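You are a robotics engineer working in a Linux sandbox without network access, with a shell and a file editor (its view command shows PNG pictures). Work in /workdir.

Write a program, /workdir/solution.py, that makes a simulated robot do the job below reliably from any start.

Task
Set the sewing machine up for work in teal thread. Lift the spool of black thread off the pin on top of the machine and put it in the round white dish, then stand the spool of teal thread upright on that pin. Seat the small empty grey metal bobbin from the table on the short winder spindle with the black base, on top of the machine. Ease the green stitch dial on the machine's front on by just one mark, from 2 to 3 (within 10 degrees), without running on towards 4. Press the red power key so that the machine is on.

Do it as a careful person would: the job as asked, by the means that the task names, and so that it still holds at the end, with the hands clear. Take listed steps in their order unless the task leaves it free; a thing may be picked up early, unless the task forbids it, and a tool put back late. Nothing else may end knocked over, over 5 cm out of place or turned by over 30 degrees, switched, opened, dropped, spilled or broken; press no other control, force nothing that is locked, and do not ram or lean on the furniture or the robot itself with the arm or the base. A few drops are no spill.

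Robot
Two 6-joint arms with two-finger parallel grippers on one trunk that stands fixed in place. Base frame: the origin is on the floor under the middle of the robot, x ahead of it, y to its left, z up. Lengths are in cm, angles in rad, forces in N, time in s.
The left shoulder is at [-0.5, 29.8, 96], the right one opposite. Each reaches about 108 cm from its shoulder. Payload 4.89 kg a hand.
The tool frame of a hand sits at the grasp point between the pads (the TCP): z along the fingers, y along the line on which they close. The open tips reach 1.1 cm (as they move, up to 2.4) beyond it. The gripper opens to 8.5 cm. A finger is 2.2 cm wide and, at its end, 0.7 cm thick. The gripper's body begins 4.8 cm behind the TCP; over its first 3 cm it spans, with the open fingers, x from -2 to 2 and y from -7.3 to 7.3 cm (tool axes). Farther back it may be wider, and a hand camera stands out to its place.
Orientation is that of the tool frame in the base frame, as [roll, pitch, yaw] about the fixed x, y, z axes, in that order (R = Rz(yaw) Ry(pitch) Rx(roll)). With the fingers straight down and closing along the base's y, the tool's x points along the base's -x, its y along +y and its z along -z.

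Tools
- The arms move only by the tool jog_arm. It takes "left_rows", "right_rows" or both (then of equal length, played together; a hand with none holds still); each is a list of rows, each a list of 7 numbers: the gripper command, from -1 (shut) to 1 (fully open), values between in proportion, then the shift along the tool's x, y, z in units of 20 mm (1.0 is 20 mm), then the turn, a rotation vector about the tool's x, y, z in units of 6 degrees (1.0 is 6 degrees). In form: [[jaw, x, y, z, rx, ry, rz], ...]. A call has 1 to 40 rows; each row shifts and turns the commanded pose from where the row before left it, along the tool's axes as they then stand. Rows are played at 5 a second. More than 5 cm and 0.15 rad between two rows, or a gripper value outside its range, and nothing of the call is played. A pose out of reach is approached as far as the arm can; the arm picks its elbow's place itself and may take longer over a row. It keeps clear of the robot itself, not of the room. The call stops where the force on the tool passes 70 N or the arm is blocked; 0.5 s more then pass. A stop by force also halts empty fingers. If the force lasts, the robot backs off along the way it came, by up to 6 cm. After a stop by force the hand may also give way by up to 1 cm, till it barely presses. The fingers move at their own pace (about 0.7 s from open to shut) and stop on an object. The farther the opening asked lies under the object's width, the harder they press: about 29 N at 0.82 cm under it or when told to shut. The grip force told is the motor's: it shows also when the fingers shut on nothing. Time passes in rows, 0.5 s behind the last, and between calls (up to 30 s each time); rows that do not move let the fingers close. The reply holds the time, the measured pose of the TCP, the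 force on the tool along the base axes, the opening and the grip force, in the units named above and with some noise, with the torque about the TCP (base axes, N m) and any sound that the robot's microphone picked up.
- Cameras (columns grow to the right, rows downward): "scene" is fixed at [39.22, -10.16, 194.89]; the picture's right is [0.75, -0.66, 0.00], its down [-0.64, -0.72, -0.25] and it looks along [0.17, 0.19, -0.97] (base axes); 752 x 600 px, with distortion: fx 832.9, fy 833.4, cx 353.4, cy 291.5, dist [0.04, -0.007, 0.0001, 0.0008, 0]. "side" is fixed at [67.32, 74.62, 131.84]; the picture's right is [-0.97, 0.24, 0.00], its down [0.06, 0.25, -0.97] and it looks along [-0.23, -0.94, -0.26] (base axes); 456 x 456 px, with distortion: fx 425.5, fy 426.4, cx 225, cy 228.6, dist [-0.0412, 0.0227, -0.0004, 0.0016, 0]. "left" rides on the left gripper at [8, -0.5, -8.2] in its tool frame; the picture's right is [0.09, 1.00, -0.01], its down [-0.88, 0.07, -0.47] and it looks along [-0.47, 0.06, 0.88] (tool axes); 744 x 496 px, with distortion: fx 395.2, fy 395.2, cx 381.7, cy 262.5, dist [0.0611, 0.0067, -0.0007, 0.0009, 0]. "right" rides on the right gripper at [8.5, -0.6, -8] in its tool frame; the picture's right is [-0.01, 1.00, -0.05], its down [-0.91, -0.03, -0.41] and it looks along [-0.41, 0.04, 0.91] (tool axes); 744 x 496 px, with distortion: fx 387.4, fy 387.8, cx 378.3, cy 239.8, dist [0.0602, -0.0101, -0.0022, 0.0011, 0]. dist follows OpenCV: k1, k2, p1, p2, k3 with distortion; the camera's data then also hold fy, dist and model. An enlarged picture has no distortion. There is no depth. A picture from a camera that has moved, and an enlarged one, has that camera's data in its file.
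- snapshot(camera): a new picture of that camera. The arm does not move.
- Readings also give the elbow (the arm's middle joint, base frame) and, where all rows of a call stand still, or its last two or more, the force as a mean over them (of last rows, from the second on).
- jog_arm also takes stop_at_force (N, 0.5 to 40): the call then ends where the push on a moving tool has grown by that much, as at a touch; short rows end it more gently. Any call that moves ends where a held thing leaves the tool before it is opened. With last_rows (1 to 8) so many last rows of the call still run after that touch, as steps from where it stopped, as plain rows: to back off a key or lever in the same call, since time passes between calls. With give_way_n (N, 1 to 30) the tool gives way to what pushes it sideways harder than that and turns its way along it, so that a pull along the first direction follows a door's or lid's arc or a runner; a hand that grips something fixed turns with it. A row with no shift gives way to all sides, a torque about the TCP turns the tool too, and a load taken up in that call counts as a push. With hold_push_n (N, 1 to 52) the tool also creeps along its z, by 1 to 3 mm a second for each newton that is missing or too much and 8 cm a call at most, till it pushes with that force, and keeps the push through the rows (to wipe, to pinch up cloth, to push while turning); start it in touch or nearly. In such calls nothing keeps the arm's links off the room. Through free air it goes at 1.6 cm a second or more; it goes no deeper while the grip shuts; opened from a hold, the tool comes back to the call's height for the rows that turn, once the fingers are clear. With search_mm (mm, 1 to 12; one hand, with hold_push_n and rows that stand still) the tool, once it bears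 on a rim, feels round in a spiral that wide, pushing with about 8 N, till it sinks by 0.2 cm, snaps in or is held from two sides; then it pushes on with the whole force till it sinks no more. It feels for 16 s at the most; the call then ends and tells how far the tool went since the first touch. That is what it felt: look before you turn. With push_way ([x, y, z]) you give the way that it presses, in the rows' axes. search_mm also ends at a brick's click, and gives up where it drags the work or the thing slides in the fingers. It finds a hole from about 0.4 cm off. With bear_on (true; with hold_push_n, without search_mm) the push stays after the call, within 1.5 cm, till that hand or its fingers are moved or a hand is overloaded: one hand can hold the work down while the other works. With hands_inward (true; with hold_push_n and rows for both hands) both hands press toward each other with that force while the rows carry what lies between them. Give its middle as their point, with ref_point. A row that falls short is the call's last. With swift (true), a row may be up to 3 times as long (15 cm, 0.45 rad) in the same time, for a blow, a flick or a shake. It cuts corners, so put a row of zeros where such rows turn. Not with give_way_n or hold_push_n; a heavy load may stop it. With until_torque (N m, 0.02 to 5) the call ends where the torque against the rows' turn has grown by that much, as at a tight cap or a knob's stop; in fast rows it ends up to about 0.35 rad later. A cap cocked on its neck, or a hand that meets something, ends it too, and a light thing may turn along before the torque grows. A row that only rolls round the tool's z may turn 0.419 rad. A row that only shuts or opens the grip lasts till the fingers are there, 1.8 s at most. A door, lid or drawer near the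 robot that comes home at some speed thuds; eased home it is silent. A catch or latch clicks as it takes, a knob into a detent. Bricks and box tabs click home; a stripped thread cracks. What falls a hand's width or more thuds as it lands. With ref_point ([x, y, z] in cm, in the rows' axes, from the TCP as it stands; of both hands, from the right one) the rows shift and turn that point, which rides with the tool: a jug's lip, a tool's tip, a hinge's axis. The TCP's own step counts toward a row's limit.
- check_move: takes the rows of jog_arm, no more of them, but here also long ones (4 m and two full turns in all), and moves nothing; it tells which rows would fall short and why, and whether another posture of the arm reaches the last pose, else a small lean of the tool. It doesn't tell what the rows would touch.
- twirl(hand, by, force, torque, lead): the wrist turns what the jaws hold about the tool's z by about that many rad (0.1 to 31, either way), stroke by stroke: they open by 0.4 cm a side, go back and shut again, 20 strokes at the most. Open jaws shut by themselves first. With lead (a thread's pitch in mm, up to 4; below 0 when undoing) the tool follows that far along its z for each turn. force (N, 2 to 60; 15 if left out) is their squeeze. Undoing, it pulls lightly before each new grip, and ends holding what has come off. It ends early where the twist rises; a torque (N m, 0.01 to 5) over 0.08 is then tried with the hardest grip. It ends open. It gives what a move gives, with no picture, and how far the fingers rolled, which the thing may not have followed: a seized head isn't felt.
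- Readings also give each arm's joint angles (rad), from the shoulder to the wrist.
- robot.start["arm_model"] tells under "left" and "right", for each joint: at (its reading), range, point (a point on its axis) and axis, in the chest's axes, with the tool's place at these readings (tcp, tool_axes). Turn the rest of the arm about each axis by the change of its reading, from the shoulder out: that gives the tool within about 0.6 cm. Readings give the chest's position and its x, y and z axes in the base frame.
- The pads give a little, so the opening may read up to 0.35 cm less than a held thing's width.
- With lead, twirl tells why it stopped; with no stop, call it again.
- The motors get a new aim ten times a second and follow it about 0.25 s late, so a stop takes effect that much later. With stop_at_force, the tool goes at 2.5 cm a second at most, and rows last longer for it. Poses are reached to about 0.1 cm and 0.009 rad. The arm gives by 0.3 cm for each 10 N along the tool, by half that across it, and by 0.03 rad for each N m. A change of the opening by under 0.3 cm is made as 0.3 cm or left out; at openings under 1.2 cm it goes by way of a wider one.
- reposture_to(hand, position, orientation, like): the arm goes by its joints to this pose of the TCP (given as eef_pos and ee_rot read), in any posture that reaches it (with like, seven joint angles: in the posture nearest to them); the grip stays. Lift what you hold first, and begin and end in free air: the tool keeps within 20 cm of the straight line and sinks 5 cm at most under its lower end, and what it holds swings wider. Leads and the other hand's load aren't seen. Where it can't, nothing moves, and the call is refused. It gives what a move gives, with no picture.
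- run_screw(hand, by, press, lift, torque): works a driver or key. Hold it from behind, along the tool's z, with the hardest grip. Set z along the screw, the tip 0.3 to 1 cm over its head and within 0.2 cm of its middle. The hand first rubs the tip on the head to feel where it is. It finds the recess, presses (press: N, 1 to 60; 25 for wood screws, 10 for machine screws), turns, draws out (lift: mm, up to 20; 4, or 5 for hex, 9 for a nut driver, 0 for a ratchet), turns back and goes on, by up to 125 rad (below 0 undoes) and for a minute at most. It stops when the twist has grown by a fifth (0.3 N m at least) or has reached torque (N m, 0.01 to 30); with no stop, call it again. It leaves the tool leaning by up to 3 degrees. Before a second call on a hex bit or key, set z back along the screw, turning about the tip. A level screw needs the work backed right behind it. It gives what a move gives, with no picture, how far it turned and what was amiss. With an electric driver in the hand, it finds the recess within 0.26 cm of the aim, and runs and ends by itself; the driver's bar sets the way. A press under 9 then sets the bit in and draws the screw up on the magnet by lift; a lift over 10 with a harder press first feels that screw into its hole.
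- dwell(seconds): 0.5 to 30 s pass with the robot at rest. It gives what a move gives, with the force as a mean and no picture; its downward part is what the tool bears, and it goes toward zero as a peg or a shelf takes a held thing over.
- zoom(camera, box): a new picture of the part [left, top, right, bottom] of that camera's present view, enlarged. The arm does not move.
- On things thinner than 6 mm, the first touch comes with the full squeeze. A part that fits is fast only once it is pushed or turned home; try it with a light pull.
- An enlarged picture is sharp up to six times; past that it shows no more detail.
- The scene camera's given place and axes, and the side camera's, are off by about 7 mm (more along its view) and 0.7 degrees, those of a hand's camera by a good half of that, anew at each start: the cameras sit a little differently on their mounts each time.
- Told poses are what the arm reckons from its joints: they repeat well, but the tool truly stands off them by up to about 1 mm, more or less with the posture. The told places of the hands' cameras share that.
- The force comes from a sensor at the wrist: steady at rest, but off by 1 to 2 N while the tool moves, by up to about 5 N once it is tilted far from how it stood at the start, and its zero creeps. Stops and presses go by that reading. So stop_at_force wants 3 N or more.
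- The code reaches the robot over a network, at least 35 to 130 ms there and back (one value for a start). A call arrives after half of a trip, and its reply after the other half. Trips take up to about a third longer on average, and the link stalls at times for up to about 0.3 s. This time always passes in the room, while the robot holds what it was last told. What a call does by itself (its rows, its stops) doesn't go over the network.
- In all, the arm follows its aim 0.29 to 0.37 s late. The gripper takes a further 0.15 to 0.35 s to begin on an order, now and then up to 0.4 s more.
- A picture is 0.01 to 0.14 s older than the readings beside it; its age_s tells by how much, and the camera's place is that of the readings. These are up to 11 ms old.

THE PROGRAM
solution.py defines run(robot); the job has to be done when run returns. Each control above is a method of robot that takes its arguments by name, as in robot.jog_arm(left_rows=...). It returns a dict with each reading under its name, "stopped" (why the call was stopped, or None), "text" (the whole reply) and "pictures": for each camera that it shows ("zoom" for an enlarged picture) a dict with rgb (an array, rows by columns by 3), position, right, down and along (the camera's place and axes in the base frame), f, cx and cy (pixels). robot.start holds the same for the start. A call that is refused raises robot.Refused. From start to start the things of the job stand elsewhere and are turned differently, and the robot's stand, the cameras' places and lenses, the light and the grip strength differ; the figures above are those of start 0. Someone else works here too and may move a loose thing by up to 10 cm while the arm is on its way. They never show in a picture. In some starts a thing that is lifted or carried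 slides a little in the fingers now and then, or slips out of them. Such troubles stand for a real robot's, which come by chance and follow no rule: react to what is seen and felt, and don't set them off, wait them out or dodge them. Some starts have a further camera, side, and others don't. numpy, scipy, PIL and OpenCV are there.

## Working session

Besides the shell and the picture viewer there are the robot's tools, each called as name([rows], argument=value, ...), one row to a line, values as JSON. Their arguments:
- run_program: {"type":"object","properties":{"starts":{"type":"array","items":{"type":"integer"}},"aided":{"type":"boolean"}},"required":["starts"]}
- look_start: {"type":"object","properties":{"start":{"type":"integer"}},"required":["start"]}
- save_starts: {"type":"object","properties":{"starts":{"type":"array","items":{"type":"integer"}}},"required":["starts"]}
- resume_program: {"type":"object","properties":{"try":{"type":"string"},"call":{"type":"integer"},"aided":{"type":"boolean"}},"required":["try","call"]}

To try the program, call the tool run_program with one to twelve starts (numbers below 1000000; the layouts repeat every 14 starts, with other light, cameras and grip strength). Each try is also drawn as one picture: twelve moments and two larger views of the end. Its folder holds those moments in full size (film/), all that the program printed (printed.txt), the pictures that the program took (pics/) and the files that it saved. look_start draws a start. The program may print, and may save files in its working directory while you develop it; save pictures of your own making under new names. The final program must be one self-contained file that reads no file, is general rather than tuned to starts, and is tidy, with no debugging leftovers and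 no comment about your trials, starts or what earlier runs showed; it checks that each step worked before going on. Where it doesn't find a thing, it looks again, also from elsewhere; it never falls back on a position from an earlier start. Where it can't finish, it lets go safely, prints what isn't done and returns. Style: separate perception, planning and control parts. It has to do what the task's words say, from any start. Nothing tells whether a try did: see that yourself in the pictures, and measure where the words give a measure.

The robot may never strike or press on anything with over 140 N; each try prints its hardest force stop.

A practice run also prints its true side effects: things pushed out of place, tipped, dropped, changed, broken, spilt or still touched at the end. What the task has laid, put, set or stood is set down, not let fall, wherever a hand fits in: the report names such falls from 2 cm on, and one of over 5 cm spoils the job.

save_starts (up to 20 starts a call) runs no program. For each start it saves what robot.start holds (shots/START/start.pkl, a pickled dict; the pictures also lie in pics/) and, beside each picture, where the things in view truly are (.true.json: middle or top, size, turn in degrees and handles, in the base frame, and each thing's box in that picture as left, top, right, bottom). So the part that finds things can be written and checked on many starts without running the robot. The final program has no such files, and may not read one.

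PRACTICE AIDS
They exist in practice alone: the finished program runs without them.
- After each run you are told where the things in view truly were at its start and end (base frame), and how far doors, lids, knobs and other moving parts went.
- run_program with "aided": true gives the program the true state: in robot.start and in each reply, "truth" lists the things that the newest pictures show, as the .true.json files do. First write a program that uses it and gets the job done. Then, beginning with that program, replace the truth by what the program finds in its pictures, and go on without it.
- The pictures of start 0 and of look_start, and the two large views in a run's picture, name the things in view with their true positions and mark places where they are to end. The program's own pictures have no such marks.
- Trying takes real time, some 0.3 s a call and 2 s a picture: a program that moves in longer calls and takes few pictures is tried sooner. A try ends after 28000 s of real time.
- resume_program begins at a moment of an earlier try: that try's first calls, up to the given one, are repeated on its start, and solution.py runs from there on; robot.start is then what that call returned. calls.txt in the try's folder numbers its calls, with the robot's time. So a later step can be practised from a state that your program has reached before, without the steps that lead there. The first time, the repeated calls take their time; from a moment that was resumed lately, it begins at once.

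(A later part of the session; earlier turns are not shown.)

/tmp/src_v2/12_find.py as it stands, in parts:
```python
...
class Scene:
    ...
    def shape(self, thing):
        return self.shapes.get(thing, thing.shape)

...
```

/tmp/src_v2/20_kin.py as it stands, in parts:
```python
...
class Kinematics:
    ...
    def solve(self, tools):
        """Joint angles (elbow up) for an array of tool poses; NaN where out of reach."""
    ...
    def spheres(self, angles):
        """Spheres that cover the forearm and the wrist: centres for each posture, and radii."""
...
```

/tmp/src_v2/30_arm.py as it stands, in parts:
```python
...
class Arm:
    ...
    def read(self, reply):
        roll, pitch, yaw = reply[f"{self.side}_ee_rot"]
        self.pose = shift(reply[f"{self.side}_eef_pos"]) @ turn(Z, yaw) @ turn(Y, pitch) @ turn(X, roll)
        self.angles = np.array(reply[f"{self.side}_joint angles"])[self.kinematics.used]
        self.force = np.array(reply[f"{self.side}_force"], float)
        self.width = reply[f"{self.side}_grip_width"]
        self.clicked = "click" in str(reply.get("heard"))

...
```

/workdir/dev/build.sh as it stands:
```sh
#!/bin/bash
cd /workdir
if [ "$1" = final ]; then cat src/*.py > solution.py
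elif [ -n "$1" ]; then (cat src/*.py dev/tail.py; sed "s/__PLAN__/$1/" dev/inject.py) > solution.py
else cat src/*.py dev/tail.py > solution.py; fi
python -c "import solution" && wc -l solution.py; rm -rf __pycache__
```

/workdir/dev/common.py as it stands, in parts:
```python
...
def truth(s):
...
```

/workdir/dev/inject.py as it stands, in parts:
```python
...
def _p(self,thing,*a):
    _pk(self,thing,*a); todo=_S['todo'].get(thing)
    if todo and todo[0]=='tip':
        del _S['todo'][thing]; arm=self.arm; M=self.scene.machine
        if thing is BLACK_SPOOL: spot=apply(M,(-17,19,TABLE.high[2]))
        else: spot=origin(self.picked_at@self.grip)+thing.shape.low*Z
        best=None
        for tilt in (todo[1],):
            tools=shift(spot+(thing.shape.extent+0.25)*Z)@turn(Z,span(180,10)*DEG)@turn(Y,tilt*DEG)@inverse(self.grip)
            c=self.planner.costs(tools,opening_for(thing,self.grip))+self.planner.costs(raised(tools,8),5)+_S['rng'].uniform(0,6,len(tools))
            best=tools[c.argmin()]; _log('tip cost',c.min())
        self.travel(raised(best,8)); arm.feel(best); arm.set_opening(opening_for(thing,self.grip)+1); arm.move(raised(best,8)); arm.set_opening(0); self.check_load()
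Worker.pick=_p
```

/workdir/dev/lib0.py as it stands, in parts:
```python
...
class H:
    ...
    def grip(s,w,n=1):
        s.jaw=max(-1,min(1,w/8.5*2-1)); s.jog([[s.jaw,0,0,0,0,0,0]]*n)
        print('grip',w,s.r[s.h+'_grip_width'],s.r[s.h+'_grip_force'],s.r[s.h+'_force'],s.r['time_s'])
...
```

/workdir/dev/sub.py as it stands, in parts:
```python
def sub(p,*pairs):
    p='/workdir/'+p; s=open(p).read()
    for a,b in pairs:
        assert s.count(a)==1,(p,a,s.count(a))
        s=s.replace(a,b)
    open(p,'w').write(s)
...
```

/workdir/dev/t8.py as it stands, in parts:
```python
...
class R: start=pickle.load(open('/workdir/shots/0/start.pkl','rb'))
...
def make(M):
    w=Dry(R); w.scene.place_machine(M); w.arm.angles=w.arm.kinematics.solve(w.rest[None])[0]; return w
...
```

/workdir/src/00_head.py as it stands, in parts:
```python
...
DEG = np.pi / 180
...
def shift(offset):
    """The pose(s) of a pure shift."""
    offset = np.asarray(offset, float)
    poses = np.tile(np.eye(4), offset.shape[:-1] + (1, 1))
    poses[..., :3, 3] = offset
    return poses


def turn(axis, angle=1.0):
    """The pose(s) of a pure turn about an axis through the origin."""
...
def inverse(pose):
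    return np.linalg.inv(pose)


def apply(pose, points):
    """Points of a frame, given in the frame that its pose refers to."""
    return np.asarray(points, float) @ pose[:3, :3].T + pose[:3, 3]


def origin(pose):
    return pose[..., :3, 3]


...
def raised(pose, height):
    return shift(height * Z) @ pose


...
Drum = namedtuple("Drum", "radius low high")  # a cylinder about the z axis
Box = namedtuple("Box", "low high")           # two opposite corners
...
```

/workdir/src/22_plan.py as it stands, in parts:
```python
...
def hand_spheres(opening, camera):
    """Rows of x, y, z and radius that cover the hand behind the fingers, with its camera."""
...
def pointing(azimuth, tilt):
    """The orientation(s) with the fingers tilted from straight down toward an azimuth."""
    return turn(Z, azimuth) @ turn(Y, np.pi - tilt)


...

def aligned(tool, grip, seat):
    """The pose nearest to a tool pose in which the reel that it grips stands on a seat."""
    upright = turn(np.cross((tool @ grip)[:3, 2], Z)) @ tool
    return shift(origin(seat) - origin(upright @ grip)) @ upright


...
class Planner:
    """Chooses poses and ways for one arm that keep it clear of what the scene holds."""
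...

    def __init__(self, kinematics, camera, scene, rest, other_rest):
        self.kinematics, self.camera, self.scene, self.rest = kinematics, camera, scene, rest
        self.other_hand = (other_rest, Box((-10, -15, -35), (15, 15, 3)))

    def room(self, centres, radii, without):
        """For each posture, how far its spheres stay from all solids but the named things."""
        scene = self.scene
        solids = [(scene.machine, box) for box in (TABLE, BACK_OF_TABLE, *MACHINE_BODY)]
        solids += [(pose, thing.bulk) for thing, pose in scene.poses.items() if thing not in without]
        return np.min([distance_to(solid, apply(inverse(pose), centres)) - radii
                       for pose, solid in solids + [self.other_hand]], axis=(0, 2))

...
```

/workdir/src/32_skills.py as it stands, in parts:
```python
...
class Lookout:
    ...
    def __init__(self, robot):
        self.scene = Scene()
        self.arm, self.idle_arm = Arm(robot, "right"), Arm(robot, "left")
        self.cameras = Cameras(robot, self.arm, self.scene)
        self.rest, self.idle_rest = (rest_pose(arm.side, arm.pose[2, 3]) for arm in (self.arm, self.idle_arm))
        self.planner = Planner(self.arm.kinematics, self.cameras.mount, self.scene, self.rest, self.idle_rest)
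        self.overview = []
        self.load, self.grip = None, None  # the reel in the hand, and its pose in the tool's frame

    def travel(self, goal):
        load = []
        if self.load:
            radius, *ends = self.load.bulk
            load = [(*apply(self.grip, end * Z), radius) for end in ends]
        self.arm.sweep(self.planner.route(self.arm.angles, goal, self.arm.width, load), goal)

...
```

```bash
cd /workdir/runs && grep -n -B6 -A2 "held up" 015_start9/log.txt | head -50 | cut -c1-260; echo ......; grep -n -B6 -A2 "held up" 015_start5/log.txt | head -40 | cut -c1-260; head -c 600 015_start9/calls.txt
```

```text
191-[160] fetch move 6   [44.86 14.29 88.97] err [-0.1   0.03 -2.22] az-171 tilt64 F [-1.9 -0.4 -1.7] w 4.60
192-[161] fetch set_opening 2   [44.87 14.3  88.98] err [0.01 0.01 0.01] az-171 tilt64 F [-1.9 -0.7 -1.5] w 0.00
193-[162] release set_opening 2   [44.87 14.3  88.98] err [0. 0. 0.] az-171 tilt64 F [-1.4 -0.4 -1.3] w 3.60
194-[162] TROUBLE the bobbin is not in the fingers
195-[163]      * jog_arm {'right hand out of reach, approached as far as the arm can': 'row 1 (row 1: the arm would meet the other arm; short by 3.1 cm and 0.0 rad)'}
196-[163] travel sweep 35   [44.87 14.3  88.98] err [-0.79  0.96 -6.38] az-171 tilt64 F [-1.2 -0.5 -1.6] w 3.60
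197:[163] TROUBLE the arm was held up on its way
198-[164]      * jog_arm {'right hand out of reach, approached as far as the arm can': 'row 1 (row 1: the arm would meet the other arm; short by 3.2 cm and 0.0 rad)'}
199-[164] travel sweep 38   [44.87 14.3  88.99] err [  8.87  58.3  -44.93] az-171 tilt64 F [-1.5 -0.6 -1.3] w 3.60
200:[164] TROUBLE the arm was held up on its way
201-[165]      * jog_arm {'right hand out of reach, approached as far as the arm can': 'row 1 (row 1: the arm would meet the other arm; short by 3.0 cm and 0.0 rad)'}
202-[165] travel sweep 35   [44.87 14.31 88.98] err [-0.79  0.97 -6.38] az-171 tilt64 F [-1.4 -0.5 -1.4] w 3.60
203:[165] TROUBLE the arm was held up on its way
204-[166]      * jog_arm {'right hand out of reach, approached as far as the arm can': 'row 1 (row 1: the arm would meet the other arm; short by 3.2 cm and 0.0 rad)'}
205-[166] travel sweep 38   [44.87 14.31 88.98] err [  8.87  58.31 -44.94] az-171 tilt64 F [-1.3 -0.3 -1.5] w 3.60
206:[166] TROUBLE the arm was held up on its way
207-[167]      * jog_arm {'right hand out of reach, approached as far as the arm can': 'row 1 (row 1: the arm would meet the other arm; short by 3.1 cm and 0.0 rad)'}
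208-[167] travel sweep 35   [44.87 14.3  88.99] err [-0.79  0.96 -6.37] az-171 tilt64 F [-1.6  0.  -1.3] w 3.60
209:[167] TROUBLE the arm was held up on its way
210-[168]      * jog_arm {'right hand out of reach, approached as far as the arm can': 'row 1 (row 1: the arm would meet the other arm; short by 3.2 cm and 0.0 rad)'}
211-[168] travel sweep 38   [44.87 14.3  88.98] err [  8.87  58.3  -44.94] az-171 tilt64 F [-1.4 -0.5 -1.6] w 3.60
212:[168] TROUBLE the arm was held up on its way
213-[169]      * jog_arm {'right hand out of reach, approached as far as the arm can': 'row 1 (row 1: the arm would meet the other arm; short by 3.1 cm and 0.0 rad)'}
214-[169] travel sweep 35   [44.87 14.31 88.99] err [-0.79  0.97 -6.37] az-171 tilt64 F [-1.5 -0.2 -1.6] w 3.60
215:[169] TROUBLE the arm was held up on its way
216-[170]      * jog_arm {'right hand out of reach, approached as far as the arm can': 'row 1 (row 1: the arm would meet the other arm; short by 3.2 cm and 0.0 rad)'}
217-[170] travel sweep 38   [44.87 14.3  88.98] err [  8.87  58.3  -44.94] az-171 tilt64 F [-1.5  0.  -1.3] w 3.60
218:[170] TROUBLE the arm was held up on its way
219-[171]      * jog_arm {'right hand out of reach, approached as far as the arm can': 'row 1 (row 1: the arm would meet the other arm; short by 3.1 cm and 0.0 rad)'}
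220-[171] travel sweep 35   [44.87 14.3  88.99] err [-0.79  0.96 -6.37] az-171 tilt64 F [-1.5 -0.5 -1.6] w 3.60
221:[171] TROUBLE the arm was held up on its way
222-[172]      * jog_arm {'right hand out of reach, approached as far as the arm can': 'row 1 (row 1: the arm would meet the other arm; short by 3.2 cm and 0.0 rad)'}
223-[172] travel sweep 38   [44.87 14.31 88.99] err [  8.87  58.31 -44.93] az-171 tilt64 F [-1.4  0.  -1.6] w 3.60
224:[172] TROUBLE the arm was held up on its way
225-[173]      * jog_arm {'right hand out of reach, approached as far as the arm can': 'row 1 (row 1: the arm would meet the other arm; short by 3.0 cm and 0.0 rad)'}
226-[173] travel sweep 35   [44.87 14.31 88.98] err [-0.79  0.97 -6.38] az-171 tilt64 F [-1.4 -0.5 -1.6] w 3.60
227:[173] TROUBLE the arm was held up on its way
228-[174]      * jog_arm {'right hand out of reach, approached as far as the arm can': 'row 1 (row 1: the arm would meet the other arm; short by 3.2 cm and 0.0 rad)'}
229-[174] travel sweep 38   [44.87 14.3  88.98] err [  8.87  58.3  -44.94] az-171 tilt64 F [-1.6  0.  -1.7] w 3.60
230:[174] TROUBLE the arm was held up on its way
231-[175]      * jog_arm {'right hand out of reach, approached as far as the arm can': 'row 1 (row 1: the arm would meet the other arm; short by 3.1 cm and 0.0 rad)'}
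232-[175] travel sweep 35   [44.87 14.31 88.99] err [-0.79  0.97 -6.37] az-171 tilt64 F [-1.4 -0.2 -1.8] w 3.60
233:[175] TROUBLE the arm was held up on its way
234-[176]      * jog_arm {'right hand out of reach, approached as far as the arm can': 'row 1 (row 1: the arm would meet the other arm; short by 3.2 cm and 0.0 rad)'}
235-[176] travel sweep 38   [44.87 14.31 88.98] err [  8.87  58.31 -44.94] az-171 tilt64 F [-1.5 -0.1 -1.7] w 3.60
236:[176] TROUBLE the arm was held up on its way
237-[177]      * jog_arm {'right hand out of reach, approached as far as the arm can': 'row 1 (row 1: the arm would meet the other arm; short by 3.1 cm and 0.0 rad)'}
238-[177] travel sweep 35   [44.87 14.3  88.98] err [-0.79  0.96 -6.38] az-171 tilt64 F [-1.5 -0.4 -1.5] w 3.60
239:[177] TROUBLE the arm was held up on its way
240-[178]      * jog_arm {'right hand out of reach, approached as far as the arm can': 'row 1 (row 1: the arm would meet the other arm; short by 3.2 cm and 0.0 rad)'}
......
92-[71] travel sweep 10   [50.66 29.45 94.67] err [0.02 0.02 0.01] az0 tilt10 F [-0.5  0.1  0.5] w 6.97
93-[72]   resting black spool 13 (False,) {} [([53.5, 28.0, 82.2], 0.17), ([44.0, 16.4, 82.2], 0.1), ([67.7, 39.8, 82.2], 0.07)] cpu 0.44
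94-[72]   resting black spool 13 (True,) {} [([54.1, 28.1, 81.3], 0.76), ([64.9, 21.0, 81.3], 0.08), ([51.8, 24.9, 81.3], 0.05)] cpu 1.23
95-[73]   locate spot r1.542 q 0.87 [54.13 28.11 81.16] d [ 0.07  0.   -0.12] lean 0.28
96-[74]      * jog_arm {'right hand out of reach, approached as far as the arm can': 'row 25 (row 25: the arm would meet the other arm; short by 1.0 cm and 0.0 rad)'}
97-[74] travel sweep 28   [51.3  29.42 93.38] err [0.05 0.11 4.04] az157 tilt59 F [ 1.1 -0.2  3.2] w 4.97
98:[74] TROUBLE the arm was held up on its way
99-[75] travel sweep 23   [43.    1.45 97.65] err [ 0.02 -0.01  0.06] az30 tilt0 F [ 0.1 -0.3  0.2] w 4.97
100-[76]   resting dish 13 (False,) {} [([46.2, 1.6, 79.7], 0.9), ([53.7, -8.6, 79.7], 0.34), ([55.4, -5.8, 79.7], 0.33)] cpu 0.37
101-[77] travel sweep 10   [50.6  29.24 94.54] err [-0.05 -0.07  0.02] az0 tilt9 F [0.  0.  0.5] w 4.97
102-[78]   resting black spool 13 (False,) {} [([53.4, 27.9, 82.2], 0.18), ([62.7, 21.3, 82.2], 0.07), ([44.5, 16.3, 82.2], 0.06)] cpu 0.40
103-[78]   resting black spool 13 (True,) {} [([54.1, 28.1, 81.3], 0.82), ([66.1, 37.5, 81.3], 0.21), ([46.3, 31.2, 81.3], 0.05)] cpu 1.21
104-[79]   locate spot r1.542 q 0.86 [54.14 28.1  81.15] d [ 0.06  0.02 -0.12] lean 0.23
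105-[80]      * jog_arm {'right hand out of reach, approached as far as the arm can': 'row 25 (row 25: the arm would meet the other arm; short by 1.0 cm and 0.0 rad)'}
106-[80] travel sweep 28   [51.36 29.4  93.28] err [0.09 0.09 3.94] az157 tilt60 F [ 1.4 -0.3  2.9] w 4.97
107:[80] TROUBLE the arm was held up on its way
108-[81] travel sweep 23   [43.02  1.4  97.54] err [ 0.05 -0.07 -0.05] az29 tilt0 F [0.4 0.1 0. ] w 4.97
109-[82]   resting dish 13 (False,) {} [([46.2, 1.6, 79.7], 0.97), ([57.4, -6.7, 79.7], 0.31), ([53.6, -8.7, 79.7], 0.31)] cpu 0.39
110-[83] travel sweep 10   [50.61 29.34 94.58] err [-0.06  0.03  0.06] az0 tilt10 F [-0.3 -0.3  0.5] w 4.97
111-[84]   resting black spool 13 (False,) {} [([53.5, 27.9, 82.2], 0.19), ([44.1, 16.2, 82.2], 0.11), ([62.7, 21.1, 82.2], 0.09)] cpu 0.44
112-[84]   resting black spool 13 (True,) {} [([54.0, 28.1, 81.3], 0.73), ([65.7, 37.6, 81.3], 0.06), ([58.0, 25.9, 81.3], 0.05)] cpu 1.19
113-[85]   locate spot r1.542 q 0.86 [54.13 28.11 81.16] d [ 0.08  0.   -0.12] lean 0.20
114-[86]      * jog_arm {'right hand out of reach, approached as far as the arm can': 'row 25 (row 25: the arm would meet the other arm; short by 1.0 cm and 0.0 rad)'}
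115-[86] travel sweep 28   [51.3  29.34 93.25] err [0.05 0.02 3.91] az157 tilt59 F [ 1.1 -0.6  3.8] w 4.97
116:[86] TROUBLE the arm was held up on its way
117-[87] travel sweep 23   [42.8   1.45 97.45] err [-0.17  0.02 -0.14] az29 tilt0 F [ 0.1 -0.2 -0.2] w 4.97
118-[88]   resting dish 13 (False,) {} [([46.2, 1.6, 79.7], 0.95), ([57.4, -5.8, 79.7], 0.36), ([40.4, -10.8, 79.7], 0.28)] cpu 0.37
119-[89] travel sweep 10   [50.63 29.37 94.6 ] err [-0.02  0.05  0.08] az0 tilt9 F [ 0.1 -0.5  0.5] w 4.97
120-[90]   resting black spool 13 (False,) {} [([53.5, 27.5, 82.2], 0.21), ([63.7, 36.0, 82.2], 0.1), ([44.4, 16.3, 82.2], 0.07)] cpu 0.42
121-[90]   resting black spool 13 (True,) {} [([54.0, 28.1, 81.3], 0.75), ([58.0, 26.0, 81.3], 0.05), ([46.1, 31.1, 81.3], 0.04)] cpu 1.23
122-[91]   locate spot r1.542 q 0.86 [54.12 28.11 81.16] d [ 0.08 -0.   -0.11] lean 0.26
123-[92]      * jog_arm {'right hand out of reach, approached as far as the arm can': 'row 25 (row 25: the arm would meet the other arm; short by 1.0 cm and 0.0 rad)'}
124-[92] travel sweep 28   [51.24 29.37 93.36] err [-0.    0.06  4.01] az157 tilt59 F [ 0.9 -0.1  3.5] w 4.97
125:[92] TROUBLE the arm was held up on its way
126-[93] travel sweep 23   [43.03  1.4  97.56] err [ 0.06 -0.07 -0.03] az30 tilt0 F [ 0.5 -0.3  0.2] w 4.97
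127-[94]   resting dish 13 (False,) {} [([46.2, 1.6, 79.7], 0.93), ([57.9, -5.4, 79.7], 0.37), ([57.1, -6.8, 79.7], 0.32)] cpu 0.36
128-[95] travel sweep 10   [50.69 29.32 94.5 ] err [ 0.05  0.01 -0.03] az0 tilt9 F [-0.2 -0.4  0.4] w 4.97
129-[96]   resting black spool 13 (False,) {} [([53.6, 27.9, 82.2], 0.17), ([62.6, 21.4, 82.2], 0.1), ([44.2, 15.5, 82.2], 0.08)] cpu 0.42
130-[96]   resting black spool 13 (True,) {} [([54.1, 28.1, 81.3], 0.81), ([42.4, 18.1, 81.3], 0.05), ([65.8, 37.5, 81.3], 0.04)] cpu 1.24
131-[97]   locate spot r1.542 q 0.87 [54.14 28.12 81.15] d [ 0.07  0.02 -0.13] lean 0.19
1 3.3 s jog_arm
2 6.7 s jog_arm
3 6.8 s snapshot
4 6.9 s snapshot
5 7.1 s snapshot
6 14.2 s jog_arm
7 14.3 s snapshot
8 16.3 s zoom
9 16.6 s zoom
10 19.4 s jog_arm
11 19.5 s zoom
12 19.8 s zoom
13 22.7 s jog_arm
14 22.8 s zoom
15 23.1 s zoom
16 26.0 s jog_arm
17 26.1 s zoom
18 26.4 s zoom
19 28.8 s jog_arm
20 28.9 s zoom
21 29.2 s zoom
22 33.8 s jog_arm
23 33.9 s zoom
24 34.2 s zoom
25 43.2 s jog_arm
26 43.4 s zoom
27 44.0 s zoom
28 49.9 s jog_arm
29 50.0 s zoom
30 50.6 s zoom
31 54.9 s jog_arm
32 55.1 s zoom
33 59.1 s jog_arm
34 59.2 s zoom
35 59.8 s zoom
36 62.2 s jog_arm
37 62.3 s zoom
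38 6
```

```bash
cd /workdir/dev && sed -n 183,191p ../runs/015_start9/log.txt | cut -c1-220; grep -l "would meet" ../runs/*/log.txt; cat > t11.py <<'EOF'
from t8 import *
import re
t=truth(9); w=make(t['machine']); sc=w.scene; pl=w.planner; K=pl.kinematics
print(K.limits)
L=w.idle_arm.kinematics; la=L.solve(w.idle_rest[None]); lc,_=L.spheres(la)
def info(p,az,tilt):
    tool=shift(p)@pointing(az*DEG,tilt*DEG); a=K.solve(tool[None])
    if np.isnan(a[0,0]): return None
    c,r=K.spheres(a); h=hand_spheres(4,pl.camera); hc=apply(tool,h[:,:3])
    d=np.linalg.norm(hc[:,None]-c[0][None,:9],axis=2)-h[:,3:]-4.6
    return a[0],d.min(1),np.linalg.norm(c[0][:,None]-lc[0][None],axis=2).min()
for p,az,tilt in (((44.87,14.3,88.98),-171,64),((51.3,29.42,93.38),157,59),((51.3,29.42,89.38),157,59)):
    print(*info(p,az,tilt),sep='\n')
rows=[]
for f in glob.glob('../runs/01[012]_*/log.txt')+glob.glob('../runs/009_*/log.txt'):
    for m in re.finditer(r'travel sweep \d+ +\[([^\]]*)\] err \[[^\]]*\] az(-?\d+) tilt(\d+)',open(f).read()):
        i=info(np.array(m[1].split(),float),int(m[2]),int(m[3]))
        if i: rows.append([*i[0],*i[1][[8,9,10,15]]])
rows=np.array(rows); print(len(rows)); print(rows.min(0)); print(rows.max(0))
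EOF
OMP_NUM_THREADS=1 python t11.py
```

```text
[155] pick set_opening 2   [46.76 13.73 83.85] err [-0.01  0.02  0.01] az40 tilt20 F [-1.  -0.5  0.5] w 2.04
[156] leaving_by move 7   [46.77 13.71 91.41] err [-0.01 -0.02  0.04] az39 tilt19 F [-1.1 -0.1 -0.7] w 2.04
[156] tip cost inf
[157] travel sweep 29   [44.96 14.25 91.2 ] err [ 0.   -0.01  0.01] az-171 tilt65 F [-1.2 -0.9 -1.5] w 1.99
[158]      * jog_arm {'stopped': 'stopped in row 21 (right hand): the force on the tool changed by as much as was asked; the'}
[158] fetch feel 21 {'stop_at_force': 5.0} STOP [44.92 14.22 83.75] err [-0.04 -0.04  0.56] az-171 tilt64 F [-0.8 -0.1  0.5] w 1.99
[159] fetch set_opening 2   [44.98 14.21 83.93] err [ 0.06 -0.01  0.18] az-171 tilt65 F [-0.1 -1.3  3.7] w 4.63
[160]      * jog_arm {'right hand out of reach, approached as far as the arm can': 'row 4 (row 4: the arm would meet the other arm; short by 0.5 cm and 0.0 rad)'}
[160] fetch move 6   [44.86 14.29 88.97] err [-0.1   0.03 -2.22] az-171 tilt64 F [-1.9 -0.4 -1.7] w 4.60
../runs/015_start5/log.txt
../runs/015_start9/log.txt
[[-2.967  2.967]
 [-1.658  1.955]
 [ 0.035  2.862]
 [-1.152  4.765]
 [-2.967  2.967]
 [-3.054  3.054]]
[ 0.621  1.219  0.409  0.557  1.156 -2.926]
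[20.008 16.445 17.425 15.975 25.098 22.656 20.327 18.93  15.764 20.009 22.909 13.142 11.209  9.377  7.936  6.992]
65.27450052396323Traceback (most recent call last):
  File "/workdir/dev/t11.py", line 13, in <module>
    print(*info(p,az,tilt),sep='\n')
    ~~~~~^^^^^^^^^^^^^^^^^^^^^^^^^^^
TypeError: print() argument after * must be an iterable, not NoneType
```

View /workdir/runs/015_start9/film.png

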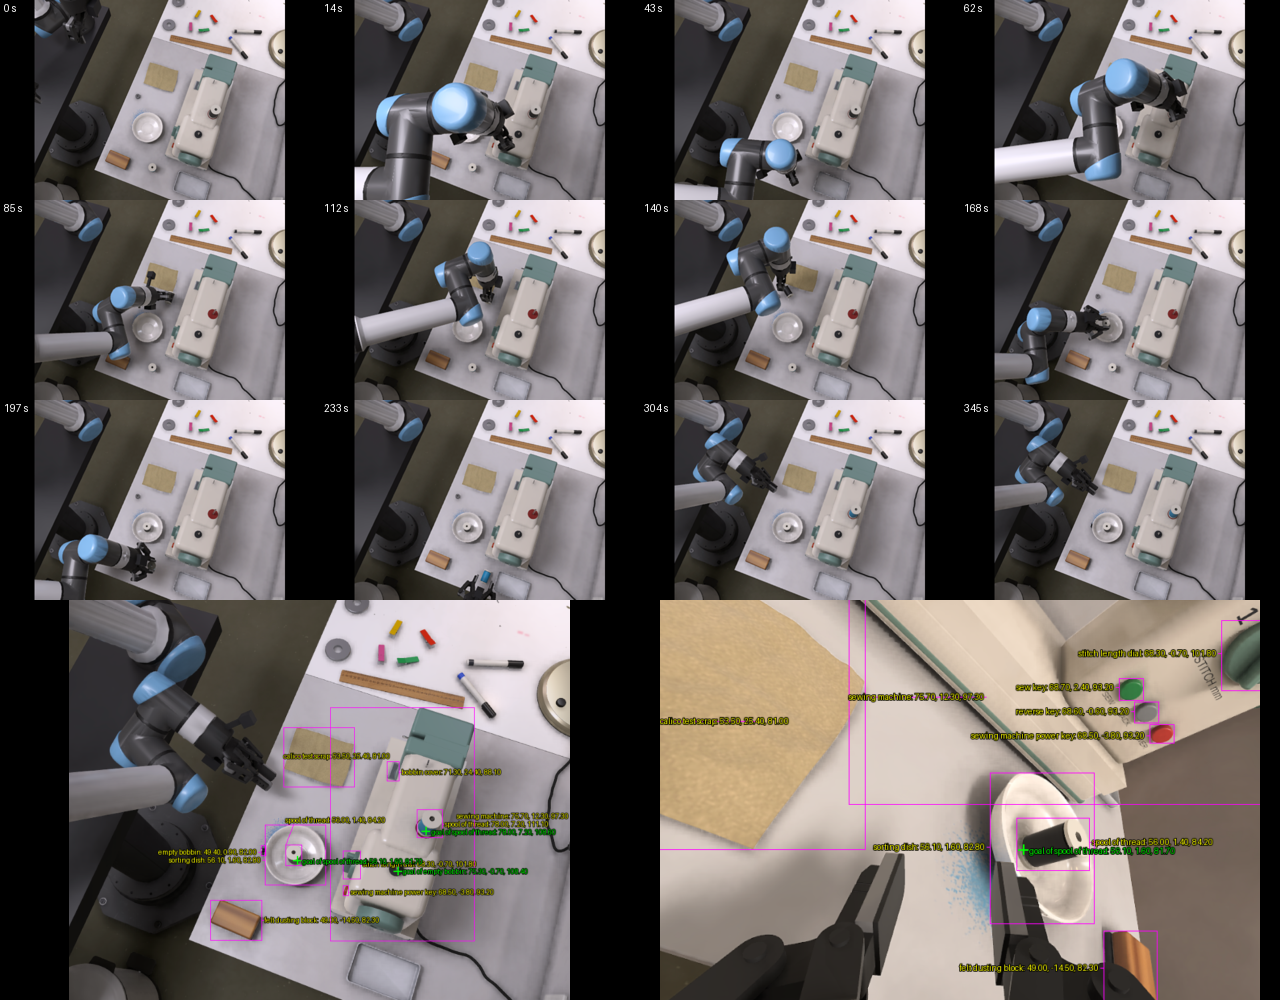

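```bash
cd /workdir/dev && cat > t11.py <<'EOF'
from t8 import *
import re
t=truth(9); w=make(t['machine']); sc=w.scene; pl=w.planner; K=pl.kinematics
L=w.idle_arm.kinematics; la=L.solve(w.idle_rest[None])
def joints(K,a): 
    links=K.links(a); return np.array([apply(l,p) for l,p in zip(links,K.points)])
print(la, joints(L,la[0]), w.idle_rest[:3,3],sep='\n')
print(R.start['arm_model']['left'])
for p,az,tilt in (((44.87,14.3,88.98),-171,-64),((51.3,29.42,93.38),157,-59),((51.3,29.42,89.38),157,-59)):
    tool=shift(p)@pointing(az*DEG,tilt*DEG); a=K.solve(tool[None]); print(a); print(joints(K,a[0]))
EOF
OMP_NUM_THREADS=1 python t11.py
```

```text
[[-0.94  -0.493  1.486  0.844  1.159 -1.932]]
[[  5.969  42.003  95.99 ]
 [ 17.115  33.873  95.99 ]
 [ -5.322  25.35  133.436]
 [ 14.04   51.875 154.829]
 [ 24.299  44.398 154.828]
 [ 30.131  52.379 153.338]]
[ 36.    44.   131.41]
{'at': [0.48747, -0.05899, 0.0, 1.17653, 1.11771, 1.5708, 0.48834], 'range': [[-2.96706, 2.96706], [-1.65806, 1.95477], [0.0, 0.0], [0.03491, 2.86234], [-1.15192, 4.76475], [-2.96706, 2.96706], [-3.05433, 3.05433]], 'point': [[6.0, 42.0, 0.0], [-0.46, 29.81, 0.0], [-0.46, 29.81, 0.0], [3.46, 42.56, 42.43], [34.59, 26.05, 59.59], [28.65, 14.83, 59.59], [37.48, 10.14, 49.59]], 'axis': [[0.0, 0.0, -1.0], [0.4684, 0.8835, 0.0], [0.0, 0.0, 0.0], [0.4684, 0.8835, 0.0], [-0.4684, -0.8835, 0.0], [0.8835, -0.4684, 0.0002], [-0.0001, 0.0002, 1.0]], 'slides': [False, False, False, False, False, False, False], 'tcp': [37.49, 10.14, 35.39], 'tool_axes': [[-1.0, -0.001, -0.0001], [-0.001, 1.0, -0.0002], [0.0001, -0.0002, -1.0]]}
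[[ 1.01   0.778  1.879  3.59   2.315 -2.676]]
[[  6.011 -41.997  95.99 ]
 [ -5.682 -34.665  95.99 ]
 [ 21.278 -16.353 126.251]
 [ 30.969  -0.898  91.551]
 [ 20.214   5.852  91.553]
 [ 23.383  10.896  99.587]]
[[ 1.091  1.014  0.92   2.061  2.596 -1.72 ]]
[[  6.011 -41.997  95.99 ]
 [ -6.24  -35.641  95.99 ]
 [ 22.011  -9.663 118.461]
 [ 38.896  22.873 104.562]
 [ 27.628  28.726 104.562]
 [ 32.2    37.527 105.843]]
[[ 1.091  1.059  0.939  2.126  2.596 -1.72 ]]
[[  6.011 -41.997  95.99 ]
 [ -6.24  -35.641  95.99 ]
 [ 22.462  -8.795 116.808]
 [ 38.896  22.873 100.562]
 [ 27.628  28.726 100.562]
 [ 32.2    37.528 101.843]]
```

```bash
cd /workdir/dev && cat > e1.py <<'EOF'
from sub import *
sub('src/22_plan.py',
 ('''def aligned(tool''','''def parked_solids(kinematics, rest):
    """The parts of an arm at rest that the other arm could meet: its hand and its shoulder."""
    return [(rest, Box((-10, -15, -35), (15, 15, 3))), (shift(kinematics.points[0]), Drum(24, -30, 9))]


def aligned(tool'''),
 ('''    def __init__(self, kinematics, camera, scene, rest, other_rest):
        self.kinematics, self.camera, self.scene, self.rest = kinematics, camera, scene, rest
        self.other_hand = (other_rest, Box((-10, -15, -35), (15, 15, 3)))
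''','''    def __init__(self, kinematics, camera, scene, rest, other_arm):
        self.kinematics, self.camera, self.scene = kinematics, camera, scene
        self.rest, self.other_arm = rest, other_arm
'''),
 ('solids + [self.other_hand]]','solids + self.other_arm]'))
sub('src/32_skills.py',
 ('''        self.planner = Planner(self.arm.kinematics, self.cameras.mount, self.scene, self.rest, self.idle_rest)
''','''        self.planner = Planner(self.arm.kinematics, self.cameras.mount, self.scene, self.rest,
                               parked_solids(self.idle_arm.kinematics, self.idle_rest))
'''))
sub('dev/inject.py',("        self.travel(raised(best,8))","        if np.isinf(c.min()): return\n        self.travel(raised(best,8))"),("thing.shape.extent+0.25","thing.shape.extent+0.4"),("@turn(Y,tilt*DEG)@inverse(self.grip)","@turn(Y,np.pi+np.arccos(-self.grip[2,2])*-1+tilt*DEG)@shift(-origin(self.grip))"))
EOF
python e1.py; rm e1.py; ./build.sh "{'teal spool':[('tip',60)],'bobbin':[('tip',85)]}"
```

```text
1773 solution.py
```

run_program(starts=[9,0,11])

```text
start 9: the program ran to its end; ended at 335 s after 188 calls; force stops 0; side effects: bobbin empty tipped; picture: runs/016_start9/film.png
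truly, at the start (base frame, cm): spool of thread middle [78.0, 7.2, 111.1], turned -92.0 degrees; sorting dish top [56.1, 1.6, 81.7], turned -60.0 degrees; spool of thread middle [63.4, -13.2, 83.5], turned 171.0 degrees; spool pin top [78.0, 7.2, 108.6], turned -92.0 degrees; empty bobbin middle [47.1, 14.0, 81.6], turned -119.0 degrees; bobbin winder spindle top [75.3, -0.7, 108.4], turned -92.0 degrees; stitch length dial middle [68.3, -0.7, 101.8], turned to -30.0 degrees (shut -90.0, open 90.0); sewing machine power key middle [68.5, -3.8, 93.2], slid to -0.0 (shut 0.0, open 0.3); take-up lever middle [72.0, 23.0, 106.6], slid to 0.01 (shut 0.0, open 5.0)
truly, at the end (base frame, cm): spool of thread middle [56.1, 1.6, 84.2], turned -91.0 degrees; sorting dish top [56.1, 1.6, 81.7], turned -60.0 degrees; spool of thread middle [77.8, 7.1, 111.1], turned 136.0 degrees; spool pin top [78.0, 7.2, 108.6], turned -92.0 degrees; empty bobbin middle [75.2, -0.8, 109.0], turned 48.0 degrees; bobbin winder spindle top [75.3, -0.7, 108.4], turned -92.0 degrees; stitch length dial middle [68.3, -0.7, 101.8], turned to 29.9 degrees (shut -90.0, open 90.0); sewing machine power key middle [68.5, -3.8, 93.2], slid to -0.0 (shut 0.0, open 0.3)
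truly, parts that move: stitch length dial turns from -90 (shut) to 90 (open) degrees: -30 at the start, -30.3 to 29.9 on the way, 29.9 at the end; sewing machine power key slides from 0 (shut) to 3 (open) mm: -0 at the start, -0 to 2.3 on the way, -0 at the end; take-up lever slides from 0 (shut) to 50 (open) mm: 0.1 at the start, 0.1 to 0.1 on the way, 0.1 at the end; bobbin winder slides from 0 (shut) to 12 (open) mm: 0 at the start, 0 to 0 on the way, 0 at the end; handwheel turns from 0 (shut) to 360 (open) degrees: -0 at the start, -0 to -0 on the way, 0 at the end; reverse key slides from 0 (shut) to 3 (open) mm: -0 at the start, -0 to -0 on the way, -0 at the end; sew key slides from 0 (shut) to 3 (open) mm: -0 at the start, -0 to -0 on the way, -0 at the end; presser foot lever turns from 0 (shut) to 50 (open) degrees: -0 at the start, -0 to -0 on the way, -0 at the end
INJECT {'teal spool': ('tip', 60), 'bobbin': ('tip', 85)}
Trying again: the teal spool is not in the fingers.
Trying again: the bobbin is not in the fingers.
The machine is set up and on.
calls 188 time 334.5 cpu 36

start 0: the program ran to its end; ended at 300 s after 170 calls; force stops 0; side effects: spool teal tipped; picture: runs/016_start0/film.png
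truly, at the start (base frame, cm): spool of thread middle [71.3, 3.1, 109.9], turned -94.0 degrees; sorting dish top [46.5, 1.1, 80.5], turned 172.0 degrees; spool of thread middle [49.3, -18.1, 82.3], turned 20.0 degrees; spool pin top [71.3, 3.1, 107.4], turned -94.0 degrees; empty bobbin middle [54.3, 9.1, 80.3], turned -126.0 degrees; bobbin winder spindle top [68.2, -4.7, 107.2], turned -94.0 degrees; stitch length dial middle [61.2, -4.4, 100.6], turned to -30.0 degrees (shut -90.0, open 90.0); sewing machine power key middle [61.3, -7.5, 92.0], slid to -0.0 (shut 0.0, open 0.3); take-up lever middle [66.0, 19.2, 105.4], slid to 0.01 (shut 0.0, open 5.0); bobbin winder middle [68.2, -4.7, 107.2], slid to 0.0 (shut 0.0, open 1.2)
truly, at the end (base frame, cm): spool of thread middle [46.5, 1.2, 83.0], turned -88.0 degrees; sorting dish top [46.5, 1.1, 80.5], turned 172.0 degrees; spool of thread middle [71.3, 3.1, 109.9], turned -48.0 degrees; spool pin top [71.3, 3.1, 107.4], turned -94.0 degrees; empty bobbin middle [68.2, -4.8, 107.8], turned -118.0 degrees; bobbin winder spindle top [68.2, -4.7, 107.2], turned -94.0 degrees; stitch length dial middle [61.2, -4.4, 100.6], turned to 30.2 degrees (shut -90.0, open 90.0); sewing machine power key middle [61.3, -7.5, 92.0], slid to -0.0 (shut 0.0, open 0.3)
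truly, parts that move: stitch length dial turns from -90 (shut) to 90 (open) degrees: -30 at the start, -30 to 30.2 on the way, 30.2 at the end; sewing machine power key slides from 0 (shut) to 3 (open) mm: -0 at the start, -0 to 1.9 on the way, -0 at the end; take-up lever slides from 0 (shut) to 50 (open) mm: 0.1 at the start, 0.1 to 0.1 on the way, 0.1 at the end; bobbin winder slides from 0 (shut) to 12 (open) mm: 0 at the start, 0 to 0.4 on the way, 0.4 at the end; handwheel turns from 0 (shut) to 360 (open) degrees: -0 at the start, -0 to -0 on the way, 0 at the end; reverse key slides from 0 (shut) to 3 (open) mm: -0 at the start, -0 to -0 on the way, -0 at the end; sew key slides from 0 (shut) to 3 (open) mm: -0 at the start, -0 to -0 on the way, -0 at the end; spring catch of the winder spindle slides from 0 (shut) to 2 (open) mm: 0 at the start, 0 to 0 on the way, -0 at the end
INJECT {'teal spool': ('tip', 60), 'bobbin': ('tip', 85)}
Trying again: the teal spool is not in the fingers.
The machine is set up and on.
calls 170 time 300.2 cpu 34

start 11: the program ran to its end; ended at 319 s after 186 calls; force stops 0; side effects: spool teal tipped; picture: runs/016_start11/film.png
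truly, at the start (base frame, cm): spool of thread middle [77.3, 8.9, 109.3], turned -93.0 degrees; sorting dish top [46.5, 11.6, 79.8], turned 165.0 degrees; spool of thread middle [67.9, -10.8, 81.6], turned 100.0 degrees; spool pin top [77.3, 8.9, 106.7], turned -93.0 degrees; empty bobbin middle [57.3, 15.0, 79.7], turned 45.0 degrees; bobbin winder spindle top [74.3, 1.0, 106.6], turned -93.0 degrees; stitch length dial middle [67.4, 1.2, 99.9], turned to -30.0 degrees (shut -90.0, open 90.0); sewing machine power key middle [67.5, -1.9, 91.3], slid to -0.0 (shut 0.0, open 0.3); bobbin winder middle [74.3, 1.0, 106.6], slid to 0.0 (shut 0.0, open 1.2)
truly, at the end (base frame, cm): spool of thread middle [46.6, 11.6, 82.3], turned -89.0 degrees; sorting dish top [46.5, 11.6, 79.8], turned 165.0 degrees; spool of thread middle [77.2, 8.8, 109.3], turned -135.0 degrees; spool pin top [77.3, 8.9, 106.7], turned -93.0 degrees; empty bobbin middle [74.3, 1.0, 107.2], turned 33.0 degrees; bobbin winder spindle top [74.3, 1.0, 106.6], turned -93.0 degrees; stitch length dial middle [67.4, 1.2, 99.9], turned to 29.7 degrees (shut -90.0, open 90.0); sewing machine power key middle [67.5, -1.9, 91.3], slid to -0.0 (shut 0.0, open 0.3)
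truly, parts that move: stitch length dial turns from -90 (shut) to 90 (open) degrees: -30 at the start, -30.7 to 29.8 on the way, 29.7 at the end; sewing machine power key slides from 0 (shut) to 3 (open) mm: -0 at the start, -0 to 2.3 on the way, -0 at the end; bobbin winder slides from 0 (shut) to 12 (open) mm: 0 at the start, 0 to 0.2 on the way, 0.2 at the end; handwheel turns from 0 (shut) to 360 (open) degrees: -0 at the start, -0 to -0 on the way, -0 at the end; take-up lever slides from 0 (shut) to 50 (open) mm: 0.1 at the start, 0.1 to 0.1 on the way, 0.1 at the end; reverse key slides from 0 (shut) to 3 (open) mm: -0 at the start, -0 to -0 on the way, -0 at the end; sew key slides from 0 (shut) to 3 (open) mm: -0 at the start, -0 to -0 on the way, -0 at the end; spring catch of the winder spindle slides from 0 (shut) to 2 (open) mm: 0 at the start, 0 to 0 on the way, 0 at the end
INJECT {'teal spool': ('tip', 60), 'bobbin': ('tip', 85)}
Trying again: the teal spool is not in the fingers.
Trying again: the arm was held up on its way.
The machine is set up and on.
calls 186 time 318.9 cpu 39
```

```bash
cd /workdir/runs && grep -n -B4 -A3 "held up" 016_start11/log.txt | head -30 | cut -c1-260; ls 016_start0
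```

```text
102-[81] pick set_opening 2   [ 64.51 -10.92  84.8 ] err [0. 0. 0.] az30 tilt35 F [-0.7 -1.6  0.3] w 3.08
103-[82] leaving_by move 6   [ 64.64 -10.84  92.26] err [0.03 0.04 0.  ] az31 tilt34 F [-1.1 -1.4 -1.1] w 3.08
104-[83]      * jog_arm {'stopped': 'stopped in row 9 (right hand): the held thing left the tool; the commanded pose is now the', 'heard': 'thud'}
105-[83] travel sweep 21  STOP [ 63.19 -12.18 114.09] err [-13.45 -20.77  -5.71] az31 tilt34 F [-1.2 -1.1 -0.8] w 0.00
106:[83] TROUBLE the arm was held up on its way
107-[84] release set_opening 2   [ 63.19 -12.16 114.1 ] err [0.   0.02 0.01] az31 tilt34 F [-1.4 -1.3 -0.8] w 5.04
108-[84] TROUBLE the teal spool is not in the fingers
109-[85] travel sweep 9   [ 61.64 -14.41  92.59] err [-0.04 -0.04  0.02] az60 tilt0 F [ 0.5  0.1 -0.7] w 5.04
calls.txt
film
film.png
fits0.jpg
fits1.jpg
fits2.jpg
log.txt
pics
printed.txt
solution.py
```

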